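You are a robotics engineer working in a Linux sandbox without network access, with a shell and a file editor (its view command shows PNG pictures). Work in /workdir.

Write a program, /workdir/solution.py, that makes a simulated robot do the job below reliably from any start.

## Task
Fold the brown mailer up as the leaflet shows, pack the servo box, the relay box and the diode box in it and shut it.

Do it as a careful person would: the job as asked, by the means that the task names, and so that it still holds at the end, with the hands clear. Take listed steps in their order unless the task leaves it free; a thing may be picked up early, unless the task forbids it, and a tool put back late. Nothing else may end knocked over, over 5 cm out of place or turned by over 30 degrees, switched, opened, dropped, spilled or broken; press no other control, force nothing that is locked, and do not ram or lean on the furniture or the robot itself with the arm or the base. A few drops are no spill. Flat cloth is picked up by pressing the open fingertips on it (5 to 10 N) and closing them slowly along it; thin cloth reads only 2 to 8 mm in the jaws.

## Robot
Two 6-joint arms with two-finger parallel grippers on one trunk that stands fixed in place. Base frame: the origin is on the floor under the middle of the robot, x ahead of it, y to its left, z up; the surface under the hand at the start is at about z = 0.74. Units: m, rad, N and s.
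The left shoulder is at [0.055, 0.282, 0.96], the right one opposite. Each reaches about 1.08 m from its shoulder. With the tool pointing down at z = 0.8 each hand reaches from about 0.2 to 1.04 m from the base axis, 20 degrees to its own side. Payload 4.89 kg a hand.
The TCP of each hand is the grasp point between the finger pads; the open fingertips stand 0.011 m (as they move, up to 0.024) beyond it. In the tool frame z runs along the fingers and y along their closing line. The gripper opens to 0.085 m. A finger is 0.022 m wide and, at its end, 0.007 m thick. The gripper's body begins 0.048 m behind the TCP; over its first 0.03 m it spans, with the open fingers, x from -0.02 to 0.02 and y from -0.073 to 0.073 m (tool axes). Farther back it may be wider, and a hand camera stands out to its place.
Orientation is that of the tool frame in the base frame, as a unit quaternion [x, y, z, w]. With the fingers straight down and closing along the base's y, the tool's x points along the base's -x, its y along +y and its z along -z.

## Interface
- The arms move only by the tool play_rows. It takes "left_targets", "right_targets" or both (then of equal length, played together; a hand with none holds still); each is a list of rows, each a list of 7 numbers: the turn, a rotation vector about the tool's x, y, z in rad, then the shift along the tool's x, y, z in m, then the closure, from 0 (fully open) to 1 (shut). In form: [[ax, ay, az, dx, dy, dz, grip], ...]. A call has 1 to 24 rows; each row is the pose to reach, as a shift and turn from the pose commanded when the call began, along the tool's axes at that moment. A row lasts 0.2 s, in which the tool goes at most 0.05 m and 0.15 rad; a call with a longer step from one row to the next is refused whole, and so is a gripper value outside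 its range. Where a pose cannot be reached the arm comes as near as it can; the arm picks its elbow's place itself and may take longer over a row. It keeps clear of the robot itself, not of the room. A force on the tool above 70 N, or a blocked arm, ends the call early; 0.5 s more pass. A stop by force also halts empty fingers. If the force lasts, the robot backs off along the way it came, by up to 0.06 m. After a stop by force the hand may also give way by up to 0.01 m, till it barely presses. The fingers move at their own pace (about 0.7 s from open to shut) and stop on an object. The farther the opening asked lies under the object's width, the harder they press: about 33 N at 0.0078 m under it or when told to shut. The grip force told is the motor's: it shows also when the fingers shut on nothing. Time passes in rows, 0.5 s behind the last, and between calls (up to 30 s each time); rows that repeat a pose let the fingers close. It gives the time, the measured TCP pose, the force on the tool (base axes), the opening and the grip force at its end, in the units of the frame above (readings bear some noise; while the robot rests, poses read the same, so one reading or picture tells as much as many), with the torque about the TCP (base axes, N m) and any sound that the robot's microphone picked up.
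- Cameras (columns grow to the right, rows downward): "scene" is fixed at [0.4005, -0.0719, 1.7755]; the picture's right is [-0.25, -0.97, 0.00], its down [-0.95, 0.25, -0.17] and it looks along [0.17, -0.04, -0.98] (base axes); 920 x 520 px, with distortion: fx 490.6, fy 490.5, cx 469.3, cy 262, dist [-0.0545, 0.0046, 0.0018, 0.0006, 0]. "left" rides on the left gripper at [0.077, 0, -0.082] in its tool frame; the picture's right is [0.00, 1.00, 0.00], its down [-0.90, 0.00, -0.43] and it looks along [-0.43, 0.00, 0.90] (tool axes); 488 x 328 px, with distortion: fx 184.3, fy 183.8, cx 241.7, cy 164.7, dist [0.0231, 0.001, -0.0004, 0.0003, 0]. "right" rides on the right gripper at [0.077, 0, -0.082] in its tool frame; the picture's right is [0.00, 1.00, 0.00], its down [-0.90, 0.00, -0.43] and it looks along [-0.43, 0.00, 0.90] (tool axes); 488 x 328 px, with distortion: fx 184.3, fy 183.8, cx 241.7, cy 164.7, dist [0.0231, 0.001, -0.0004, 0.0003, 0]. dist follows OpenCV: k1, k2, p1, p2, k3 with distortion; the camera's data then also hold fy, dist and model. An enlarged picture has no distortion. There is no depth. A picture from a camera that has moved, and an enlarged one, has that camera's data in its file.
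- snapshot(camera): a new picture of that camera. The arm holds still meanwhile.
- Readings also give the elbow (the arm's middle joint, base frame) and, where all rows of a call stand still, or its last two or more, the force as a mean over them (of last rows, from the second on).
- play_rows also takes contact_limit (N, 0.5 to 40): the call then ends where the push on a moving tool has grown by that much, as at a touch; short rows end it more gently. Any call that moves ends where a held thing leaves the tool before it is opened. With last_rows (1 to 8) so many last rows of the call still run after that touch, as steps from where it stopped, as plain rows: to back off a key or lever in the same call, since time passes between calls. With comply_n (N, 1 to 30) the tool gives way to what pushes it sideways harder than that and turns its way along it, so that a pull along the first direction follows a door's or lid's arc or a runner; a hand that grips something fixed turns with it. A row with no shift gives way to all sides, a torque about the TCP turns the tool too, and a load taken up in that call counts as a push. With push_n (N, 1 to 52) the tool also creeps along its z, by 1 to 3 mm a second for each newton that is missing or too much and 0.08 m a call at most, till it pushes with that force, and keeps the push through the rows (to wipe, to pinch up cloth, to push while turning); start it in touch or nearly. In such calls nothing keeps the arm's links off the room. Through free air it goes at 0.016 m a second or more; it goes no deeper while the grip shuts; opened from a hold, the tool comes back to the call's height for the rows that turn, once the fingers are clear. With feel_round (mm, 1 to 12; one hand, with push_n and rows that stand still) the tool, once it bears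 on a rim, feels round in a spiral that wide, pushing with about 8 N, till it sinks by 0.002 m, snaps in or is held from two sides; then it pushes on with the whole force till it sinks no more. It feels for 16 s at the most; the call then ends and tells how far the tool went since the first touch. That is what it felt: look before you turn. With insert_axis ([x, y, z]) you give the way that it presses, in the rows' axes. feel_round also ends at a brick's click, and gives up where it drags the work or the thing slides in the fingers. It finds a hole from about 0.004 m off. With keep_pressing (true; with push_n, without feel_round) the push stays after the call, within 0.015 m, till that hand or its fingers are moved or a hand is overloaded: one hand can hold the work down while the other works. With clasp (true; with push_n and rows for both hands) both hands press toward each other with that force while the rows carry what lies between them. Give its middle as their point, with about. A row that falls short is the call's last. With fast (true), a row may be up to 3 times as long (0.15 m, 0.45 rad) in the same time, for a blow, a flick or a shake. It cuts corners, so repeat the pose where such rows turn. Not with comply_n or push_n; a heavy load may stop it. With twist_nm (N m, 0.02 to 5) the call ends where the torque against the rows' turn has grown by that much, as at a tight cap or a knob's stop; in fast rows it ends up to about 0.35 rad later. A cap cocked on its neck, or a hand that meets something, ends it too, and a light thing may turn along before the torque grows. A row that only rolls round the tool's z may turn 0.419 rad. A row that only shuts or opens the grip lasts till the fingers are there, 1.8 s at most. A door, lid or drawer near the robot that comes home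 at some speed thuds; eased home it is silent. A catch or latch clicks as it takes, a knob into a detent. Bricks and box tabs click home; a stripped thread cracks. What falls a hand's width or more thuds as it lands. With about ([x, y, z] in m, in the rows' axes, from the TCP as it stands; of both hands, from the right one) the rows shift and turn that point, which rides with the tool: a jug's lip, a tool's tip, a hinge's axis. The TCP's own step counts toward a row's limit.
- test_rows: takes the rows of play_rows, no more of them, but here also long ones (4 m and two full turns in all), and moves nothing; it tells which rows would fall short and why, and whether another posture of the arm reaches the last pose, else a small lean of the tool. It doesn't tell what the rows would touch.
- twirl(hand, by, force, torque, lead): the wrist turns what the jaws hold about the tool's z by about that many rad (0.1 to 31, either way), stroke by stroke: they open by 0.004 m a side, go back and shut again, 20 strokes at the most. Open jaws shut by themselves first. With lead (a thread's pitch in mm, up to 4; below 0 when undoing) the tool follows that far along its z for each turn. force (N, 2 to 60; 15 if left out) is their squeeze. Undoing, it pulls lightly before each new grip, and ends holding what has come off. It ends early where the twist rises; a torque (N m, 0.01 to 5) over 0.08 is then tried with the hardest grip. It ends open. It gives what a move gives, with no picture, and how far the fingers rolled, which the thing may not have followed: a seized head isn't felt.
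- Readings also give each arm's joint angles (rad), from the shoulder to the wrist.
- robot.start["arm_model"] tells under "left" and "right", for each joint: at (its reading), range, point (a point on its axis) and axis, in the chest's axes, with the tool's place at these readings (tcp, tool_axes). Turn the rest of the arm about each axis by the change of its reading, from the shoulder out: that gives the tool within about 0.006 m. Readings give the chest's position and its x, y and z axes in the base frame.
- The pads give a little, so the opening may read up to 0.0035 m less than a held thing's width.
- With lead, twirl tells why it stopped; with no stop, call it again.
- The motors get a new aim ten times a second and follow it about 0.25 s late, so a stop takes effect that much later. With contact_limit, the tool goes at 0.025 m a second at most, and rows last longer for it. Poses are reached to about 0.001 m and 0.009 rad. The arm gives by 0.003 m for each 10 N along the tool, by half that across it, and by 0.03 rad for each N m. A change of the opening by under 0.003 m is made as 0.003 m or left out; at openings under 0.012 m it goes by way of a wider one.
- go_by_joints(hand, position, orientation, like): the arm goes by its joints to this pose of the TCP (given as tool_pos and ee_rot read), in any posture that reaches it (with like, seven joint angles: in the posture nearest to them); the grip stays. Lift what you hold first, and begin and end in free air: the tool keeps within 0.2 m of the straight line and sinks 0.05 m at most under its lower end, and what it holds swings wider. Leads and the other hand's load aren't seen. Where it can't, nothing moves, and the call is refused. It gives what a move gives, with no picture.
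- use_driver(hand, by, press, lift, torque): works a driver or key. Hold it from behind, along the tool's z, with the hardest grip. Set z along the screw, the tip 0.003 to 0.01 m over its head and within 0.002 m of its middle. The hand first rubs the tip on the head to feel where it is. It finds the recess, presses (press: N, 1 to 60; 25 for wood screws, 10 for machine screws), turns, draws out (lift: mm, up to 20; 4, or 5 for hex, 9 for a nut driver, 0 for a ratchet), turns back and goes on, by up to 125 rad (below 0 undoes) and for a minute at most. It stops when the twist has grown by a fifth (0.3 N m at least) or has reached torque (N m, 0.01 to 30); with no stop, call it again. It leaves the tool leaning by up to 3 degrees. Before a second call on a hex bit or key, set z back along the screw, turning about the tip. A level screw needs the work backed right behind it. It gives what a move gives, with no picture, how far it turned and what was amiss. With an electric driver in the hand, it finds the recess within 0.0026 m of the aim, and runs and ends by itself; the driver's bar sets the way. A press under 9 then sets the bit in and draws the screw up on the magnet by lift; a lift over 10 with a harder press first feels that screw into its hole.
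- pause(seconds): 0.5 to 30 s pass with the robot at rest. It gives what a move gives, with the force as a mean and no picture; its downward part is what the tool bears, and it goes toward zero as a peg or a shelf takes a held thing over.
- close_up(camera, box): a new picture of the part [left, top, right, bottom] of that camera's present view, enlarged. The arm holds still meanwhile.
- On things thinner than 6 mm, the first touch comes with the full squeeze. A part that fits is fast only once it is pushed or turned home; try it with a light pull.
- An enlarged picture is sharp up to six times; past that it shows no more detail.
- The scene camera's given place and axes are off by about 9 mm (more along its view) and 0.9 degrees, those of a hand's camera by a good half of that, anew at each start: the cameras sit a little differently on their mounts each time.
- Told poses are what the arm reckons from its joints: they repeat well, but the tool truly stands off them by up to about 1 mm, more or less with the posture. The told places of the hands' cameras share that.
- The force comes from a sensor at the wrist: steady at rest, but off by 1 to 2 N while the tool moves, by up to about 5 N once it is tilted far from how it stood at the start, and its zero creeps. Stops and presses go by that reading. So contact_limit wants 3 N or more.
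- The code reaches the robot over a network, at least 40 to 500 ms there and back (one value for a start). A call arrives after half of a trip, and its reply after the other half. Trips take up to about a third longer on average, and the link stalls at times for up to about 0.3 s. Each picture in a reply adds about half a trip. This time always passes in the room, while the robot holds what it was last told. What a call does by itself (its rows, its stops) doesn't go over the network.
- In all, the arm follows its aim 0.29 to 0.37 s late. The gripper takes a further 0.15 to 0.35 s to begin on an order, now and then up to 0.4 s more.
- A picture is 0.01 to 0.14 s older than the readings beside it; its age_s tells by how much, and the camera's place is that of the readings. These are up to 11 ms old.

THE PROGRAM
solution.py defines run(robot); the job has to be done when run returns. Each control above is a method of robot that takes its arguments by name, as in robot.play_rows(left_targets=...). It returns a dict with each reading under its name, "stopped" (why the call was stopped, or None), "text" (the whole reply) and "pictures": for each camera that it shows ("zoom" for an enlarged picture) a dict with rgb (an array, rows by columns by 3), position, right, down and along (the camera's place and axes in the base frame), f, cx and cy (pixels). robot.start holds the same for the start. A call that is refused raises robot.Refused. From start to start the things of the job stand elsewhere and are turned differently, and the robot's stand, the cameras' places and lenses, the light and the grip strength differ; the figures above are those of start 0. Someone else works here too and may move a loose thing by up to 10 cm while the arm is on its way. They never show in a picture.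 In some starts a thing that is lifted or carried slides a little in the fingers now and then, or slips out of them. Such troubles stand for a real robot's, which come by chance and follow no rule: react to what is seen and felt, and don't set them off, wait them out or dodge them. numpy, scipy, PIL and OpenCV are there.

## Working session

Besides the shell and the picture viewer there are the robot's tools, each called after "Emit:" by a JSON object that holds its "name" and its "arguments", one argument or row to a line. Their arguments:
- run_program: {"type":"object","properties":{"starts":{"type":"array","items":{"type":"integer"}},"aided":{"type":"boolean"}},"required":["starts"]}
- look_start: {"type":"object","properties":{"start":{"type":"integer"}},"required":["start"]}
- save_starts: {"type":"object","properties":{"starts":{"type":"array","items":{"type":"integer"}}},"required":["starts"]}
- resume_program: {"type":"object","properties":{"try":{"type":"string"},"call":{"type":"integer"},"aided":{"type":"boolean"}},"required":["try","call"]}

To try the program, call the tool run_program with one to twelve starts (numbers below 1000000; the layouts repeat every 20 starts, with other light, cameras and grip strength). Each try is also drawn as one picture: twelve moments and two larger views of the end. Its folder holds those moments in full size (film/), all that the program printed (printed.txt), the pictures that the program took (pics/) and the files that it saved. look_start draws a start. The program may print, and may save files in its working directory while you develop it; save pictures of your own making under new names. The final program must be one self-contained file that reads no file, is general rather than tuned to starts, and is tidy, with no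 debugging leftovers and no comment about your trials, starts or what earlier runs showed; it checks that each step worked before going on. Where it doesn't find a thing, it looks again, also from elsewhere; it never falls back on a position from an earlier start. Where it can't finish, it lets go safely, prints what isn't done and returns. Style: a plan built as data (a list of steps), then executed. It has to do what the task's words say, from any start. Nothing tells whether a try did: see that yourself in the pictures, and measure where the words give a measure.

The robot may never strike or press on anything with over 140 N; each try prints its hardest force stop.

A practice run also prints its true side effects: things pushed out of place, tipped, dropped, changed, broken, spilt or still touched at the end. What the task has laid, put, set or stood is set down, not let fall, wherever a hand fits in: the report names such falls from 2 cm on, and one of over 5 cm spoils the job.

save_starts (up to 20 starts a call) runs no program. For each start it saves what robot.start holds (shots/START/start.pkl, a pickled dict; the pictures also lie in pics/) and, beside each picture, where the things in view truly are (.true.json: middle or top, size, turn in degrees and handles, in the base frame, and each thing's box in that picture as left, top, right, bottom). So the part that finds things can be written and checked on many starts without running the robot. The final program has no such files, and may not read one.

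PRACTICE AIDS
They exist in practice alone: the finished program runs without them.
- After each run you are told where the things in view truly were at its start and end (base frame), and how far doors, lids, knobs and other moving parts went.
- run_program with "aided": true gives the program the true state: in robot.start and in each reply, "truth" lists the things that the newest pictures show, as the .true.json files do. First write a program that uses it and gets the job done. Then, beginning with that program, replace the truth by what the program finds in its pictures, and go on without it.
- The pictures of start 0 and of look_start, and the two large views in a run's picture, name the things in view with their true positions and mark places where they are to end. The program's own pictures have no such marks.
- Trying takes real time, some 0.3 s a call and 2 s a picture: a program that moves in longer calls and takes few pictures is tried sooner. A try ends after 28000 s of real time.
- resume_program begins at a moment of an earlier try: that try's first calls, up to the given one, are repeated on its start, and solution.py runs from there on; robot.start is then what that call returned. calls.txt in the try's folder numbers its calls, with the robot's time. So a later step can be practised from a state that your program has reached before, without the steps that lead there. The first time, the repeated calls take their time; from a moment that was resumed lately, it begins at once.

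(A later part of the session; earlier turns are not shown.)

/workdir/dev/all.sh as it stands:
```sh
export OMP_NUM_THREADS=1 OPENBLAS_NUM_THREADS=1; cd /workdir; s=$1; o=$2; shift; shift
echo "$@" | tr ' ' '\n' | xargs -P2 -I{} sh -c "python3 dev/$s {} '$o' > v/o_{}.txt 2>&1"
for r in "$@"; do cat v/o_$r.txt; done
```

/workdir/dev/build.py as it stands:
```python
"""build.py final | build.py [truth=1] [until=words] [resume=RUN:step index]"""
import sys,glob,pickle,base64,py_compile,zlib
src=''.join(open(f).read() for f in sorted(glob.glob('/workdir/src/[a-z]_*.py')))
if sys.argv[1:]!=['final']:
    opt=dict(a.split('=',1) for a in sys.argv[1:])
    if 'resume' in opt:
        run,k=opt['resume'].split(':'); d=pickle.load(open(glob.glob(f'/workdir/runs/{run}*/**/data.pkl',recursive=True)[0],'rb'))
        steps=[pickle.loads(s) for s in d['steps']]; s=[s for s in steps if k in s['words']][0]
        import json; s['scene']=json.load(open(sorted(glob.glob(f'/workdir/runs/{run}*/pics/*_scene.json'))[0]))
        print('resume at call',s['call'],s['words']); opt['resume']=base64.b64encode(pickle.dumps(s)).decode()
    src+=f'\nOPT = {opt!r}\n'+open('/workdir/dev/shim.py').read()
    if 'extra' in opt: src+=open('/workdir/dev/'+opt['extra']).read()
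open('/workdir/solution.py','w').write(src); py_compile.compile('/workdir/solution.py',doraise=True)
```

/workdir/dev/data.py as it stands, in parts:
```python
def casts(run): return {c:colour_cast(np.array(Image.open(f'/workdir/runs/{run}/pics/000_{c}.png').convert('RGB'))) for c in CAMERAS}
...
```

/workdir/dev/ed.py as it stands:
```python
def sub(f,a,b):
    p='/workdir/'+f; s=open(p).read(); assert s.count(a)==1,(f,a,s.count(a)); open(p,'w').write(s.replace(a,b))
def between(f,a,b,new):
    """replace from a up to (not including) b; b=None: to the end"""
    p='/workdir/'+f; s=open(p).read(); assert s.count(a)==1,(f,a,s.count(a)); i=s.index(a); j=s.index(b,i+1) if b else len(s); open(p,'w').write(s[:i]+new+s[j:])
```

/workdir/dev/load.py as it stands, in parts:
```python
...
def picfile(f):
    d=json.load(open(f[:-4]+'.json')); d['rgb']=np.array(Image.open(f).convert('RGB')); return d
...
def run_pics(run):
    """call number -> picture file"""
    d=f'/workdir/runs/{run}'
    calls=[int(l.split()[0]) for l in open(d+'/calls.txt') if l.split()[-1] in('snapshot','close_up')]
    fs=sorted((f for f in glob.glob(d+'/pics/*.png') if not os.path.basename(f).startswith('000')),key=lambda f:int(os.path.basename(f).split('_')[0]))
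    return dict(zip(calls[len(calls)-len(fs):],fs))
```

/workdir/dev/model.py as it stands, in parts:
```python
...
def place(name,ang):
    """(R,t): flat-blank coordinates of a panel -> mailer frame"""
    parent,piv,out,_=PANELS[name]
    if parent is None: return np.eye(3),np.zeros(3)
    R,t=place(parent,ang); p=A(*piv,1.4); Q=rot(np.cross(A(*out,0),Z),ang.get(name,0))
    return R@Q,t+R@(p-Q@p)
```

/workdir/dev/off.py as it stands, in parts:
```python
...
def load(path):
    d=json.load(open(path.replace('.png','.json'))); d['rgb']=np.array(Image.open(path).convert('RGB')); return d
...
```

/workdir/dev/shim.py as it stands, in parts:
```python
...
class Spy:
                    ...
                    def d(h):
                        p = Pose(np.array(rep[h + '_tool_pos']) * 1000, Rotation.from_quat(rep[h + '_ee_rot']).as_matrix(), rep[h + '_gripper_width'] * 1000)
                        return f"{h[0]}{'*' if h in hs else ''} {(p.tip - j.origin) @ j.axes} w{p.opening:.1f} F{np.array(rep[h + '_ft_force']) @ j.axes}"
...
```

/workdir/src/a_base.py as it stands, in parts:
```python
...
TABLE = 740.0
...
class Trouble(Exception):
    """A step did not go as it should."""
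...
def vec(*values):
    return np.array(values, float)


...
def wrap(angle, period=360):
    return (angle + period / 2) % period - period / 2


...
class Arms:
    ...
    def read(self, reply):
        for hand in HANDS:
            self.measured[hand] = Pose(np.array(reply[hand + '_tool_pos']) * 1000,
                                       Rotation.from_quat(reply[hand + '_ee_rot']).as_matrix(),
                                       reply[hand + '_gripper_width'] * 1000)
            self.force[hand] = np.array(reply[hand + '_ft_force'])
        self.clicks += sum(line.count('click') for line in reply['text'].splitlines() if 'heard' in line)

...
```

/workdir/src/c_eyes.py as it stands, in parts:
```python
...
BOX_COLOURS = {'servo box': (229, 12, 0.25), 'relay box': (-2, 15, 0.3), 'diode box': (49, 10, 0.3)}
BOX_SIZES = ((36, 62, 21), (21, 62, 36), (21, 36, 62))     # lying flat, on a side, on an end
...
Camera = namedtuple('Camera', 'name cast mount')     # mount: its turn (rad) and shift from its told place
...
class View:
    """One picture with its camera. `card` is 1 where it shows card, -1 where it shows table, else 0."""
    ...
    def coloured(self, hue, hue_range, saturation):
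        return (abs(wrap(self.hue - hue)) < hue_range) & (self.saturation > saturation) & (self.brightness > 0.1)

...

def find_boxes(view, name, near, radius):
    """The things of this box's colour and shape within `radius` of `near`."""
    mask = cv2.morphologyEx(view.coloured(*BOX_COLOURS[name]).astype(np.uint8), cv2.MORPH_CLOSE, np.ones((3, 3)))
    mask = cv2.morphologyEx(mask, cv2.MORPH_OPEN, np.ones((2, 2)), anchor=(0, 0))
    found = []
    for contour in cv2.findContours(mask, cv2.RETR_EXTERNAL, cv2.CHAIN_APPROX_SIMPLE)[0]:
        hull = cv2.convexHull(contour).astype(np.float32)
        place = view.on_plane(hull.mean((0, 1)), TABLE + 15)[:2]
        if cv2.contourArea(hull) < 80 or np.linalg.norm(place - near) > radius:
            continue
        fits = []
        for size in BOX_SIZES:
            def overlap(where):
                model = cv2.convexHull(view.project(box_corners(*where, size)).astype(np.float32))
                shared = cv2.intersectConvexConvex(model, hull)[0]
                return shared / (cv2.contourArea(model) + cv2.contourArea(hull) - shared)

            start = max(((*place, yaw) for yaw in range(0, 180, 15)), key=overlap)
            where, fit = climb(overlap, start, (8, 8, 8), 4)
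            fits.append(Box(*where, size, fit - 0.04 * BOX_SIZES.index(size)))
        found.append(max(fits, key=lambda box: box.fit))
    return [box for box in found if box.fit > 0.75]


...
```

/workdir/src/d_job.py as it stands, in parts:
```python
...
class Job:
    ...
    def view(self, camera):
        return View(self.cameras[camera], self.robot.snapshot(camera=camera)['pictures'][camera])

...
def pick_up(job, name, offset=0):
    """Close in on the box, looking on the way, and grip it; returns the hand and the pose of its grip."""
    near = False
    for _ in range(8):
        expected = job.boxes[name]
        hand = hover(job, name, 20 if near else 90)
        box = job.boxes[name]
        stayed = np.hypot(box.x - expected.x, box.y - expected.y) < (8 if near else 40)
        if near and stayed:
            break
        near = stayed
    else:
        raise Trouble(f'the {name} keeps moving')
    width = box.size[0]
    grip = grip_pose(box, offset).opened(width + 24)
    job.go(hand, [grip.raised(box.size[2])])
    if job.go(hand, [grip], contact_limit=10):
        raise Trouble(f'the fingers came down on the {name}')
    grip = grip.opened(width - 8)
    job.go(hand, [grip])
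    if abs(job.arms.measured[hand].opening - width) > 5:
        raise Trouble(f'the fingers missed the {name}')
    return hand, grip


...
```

View /workdir/v/m.png

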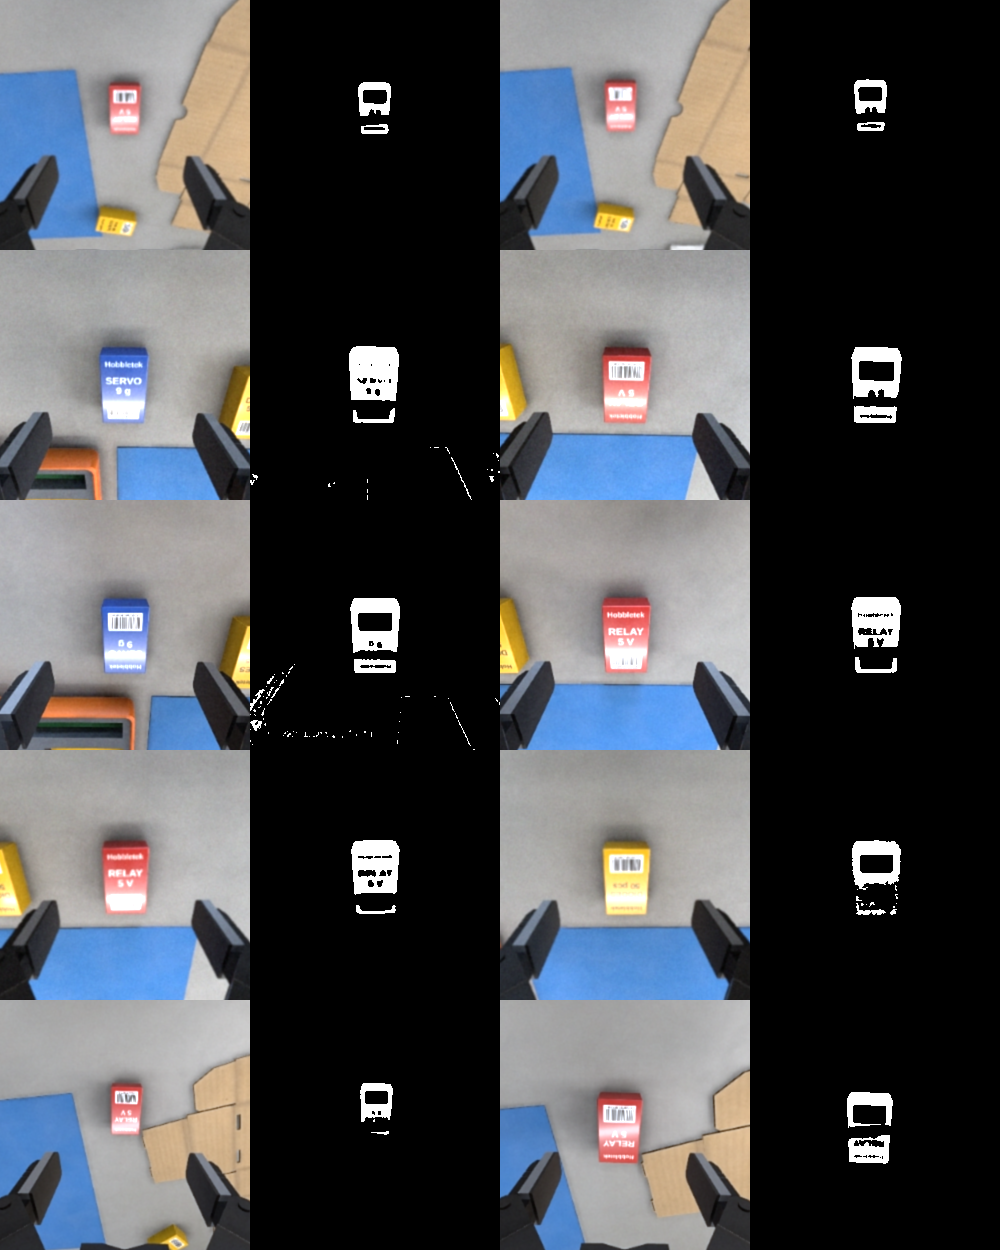

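```bash
cd /workdir; python3 - <<'EOF'
exec(open('dev/ed.py').read())
between('src/c_eyes.py',"def find_boxes(","        hull = cv2.convexHull(contour)",'''def patches(view, name):
    """The outlines of what has this box's colour; glare may pale a band of it, so wide gaps are bridged as well."""
    hue, hue_range, saturation = BOX_COLOURS[name]
    glare = int(20 * view.focal[0] / (view.place[2] - TABLE)) | 1
    for least, gap in ((saturation, 3), (0.7 * saturation, glare)):
        mask = ndimage.binary_opening(view.coloured(hue, hue_range, least), np.ones((2, 2))).astype(np.uint8)
        mask = cv2.morphologyEx(mask, cv2.MORPH_CLOSE, np.ones((gap, gap)))
        yield from cv2.findContours(mask, cv2.RETR_EXTERNAL, cv2.CHAIN_APPROX_SIMPLE)[0]


def find_boxes(view, name, near, radius):
    """The things of this box's colour and shape within `radius` of `near`."""
    found = []
    for contour in patches(view, name):
''')
between('src/d_job.py',"        stayed = np.hypot(box.x","    else:\n        raise Trouble(f'the {name} keeps",'''        shift = np.hypot(box.x - expected.x, box.y - expected.y)
        if near and shift < 8:
            break
        near = shift < 40
''')
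EOF
cat > dev/t7.py <<'EOF'
exec(open('/workdir/dev/load.py').read()); exec(open('/workdir/dev/data.py').read())
run=sys.argv[1]; d=pickle.load(open(f'/workdir/runs/{run}/data.pkl','rb')); P=run_pics(run); C=casts(run); E=[]
for L in d['looks']:
    if L['tag']=='box' and L['truth']:
        v=View(Camera(L['hand'],C[L['hand']],L['mounts'][L['hand']]),picfile(P[L['call']])); t=L['truth']; c=vec(*t['centre'][:2])*1000
        f=find_boxes(v,L['name'],c,200)
        if not f: print(run,L['call'],L['name'],'none'); continue
        b=max(f,key=lambda b:b.fit); e=(b.x-c[0],b.y-c[1],wrap(b.yaw-t['yaw'],180),b.fit); E.append(e)
        if np.hypot(*e[:2])>4.5 or abs(e[2])>3 or b.size!=BOX_SIZES[0] or b.fit<.88: print(run,L['call'],L['name'],vec(*e),b.size)
E=np.array(E); print(run,len(E),E.mean(0),E.std(0))
EOF
sh dev/all.sh t7.py x 047_start21 047_start22 047_start23 047_start26 047_start27 047_start30 041_start0 041_start4 041_start5 041_start12 041_start17
```

```text
047_start21 46 [-0.54  0.14  0.26  0.95] [0.42 0.4  0.58 0.01]
047_start22 15 [-0.28 -0.1   0.37  0.96] [0.37 0.55 0.46 0.01]
047_start23 17 [-0.78 -0.41  0.18  0.95] [0.66 0.56 0.42 0.01]
047_start26 20 [-0.84 -0.48 -0.05  0.96] [0.67 0.7  0.44 0.01]
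047_start27 15 [-0.95  0.15 -0.17  0.95] [0.83 0.73 0.39 0.01]
047_start30 15 [-0.85  0.32  0.17  0.95] [0.4  0.49 0.43 0.01]
041_start0 358 servo box [-2.38 -8.61  0.5   0.97] (36, 62, 21)
041_start0 17 [-0.21 -0.32  0.06  0.95] [0.74 2.11 0.34 0.01]
041_start4 417 servo box [-0.31  0.69  0.5   0.87] (36, 62, 21)
041_start4 15 [0.21 0.19 0.07 0.94] [0.5  0.5  0.48 0.02]
041_start5 18 [-0.22 -0.45  0.14  0.95] [0.54 0.27 0.57 0.02]
041_start12 337 diode box [ 3.4  12.79  0.5   0.96] (36, 62, 21)
041_start12 17 [-0.84  0.67  0.18  0.95] [1.14 3.14 0.57 0.01]
041_start17 15 [-0.05  0.07 -0.1   0.95] [0.58 0.49 0.37 0.01]
```

```bash
cd /workdir; python3 dev/build.py x=1
```

```text
(no output)
```

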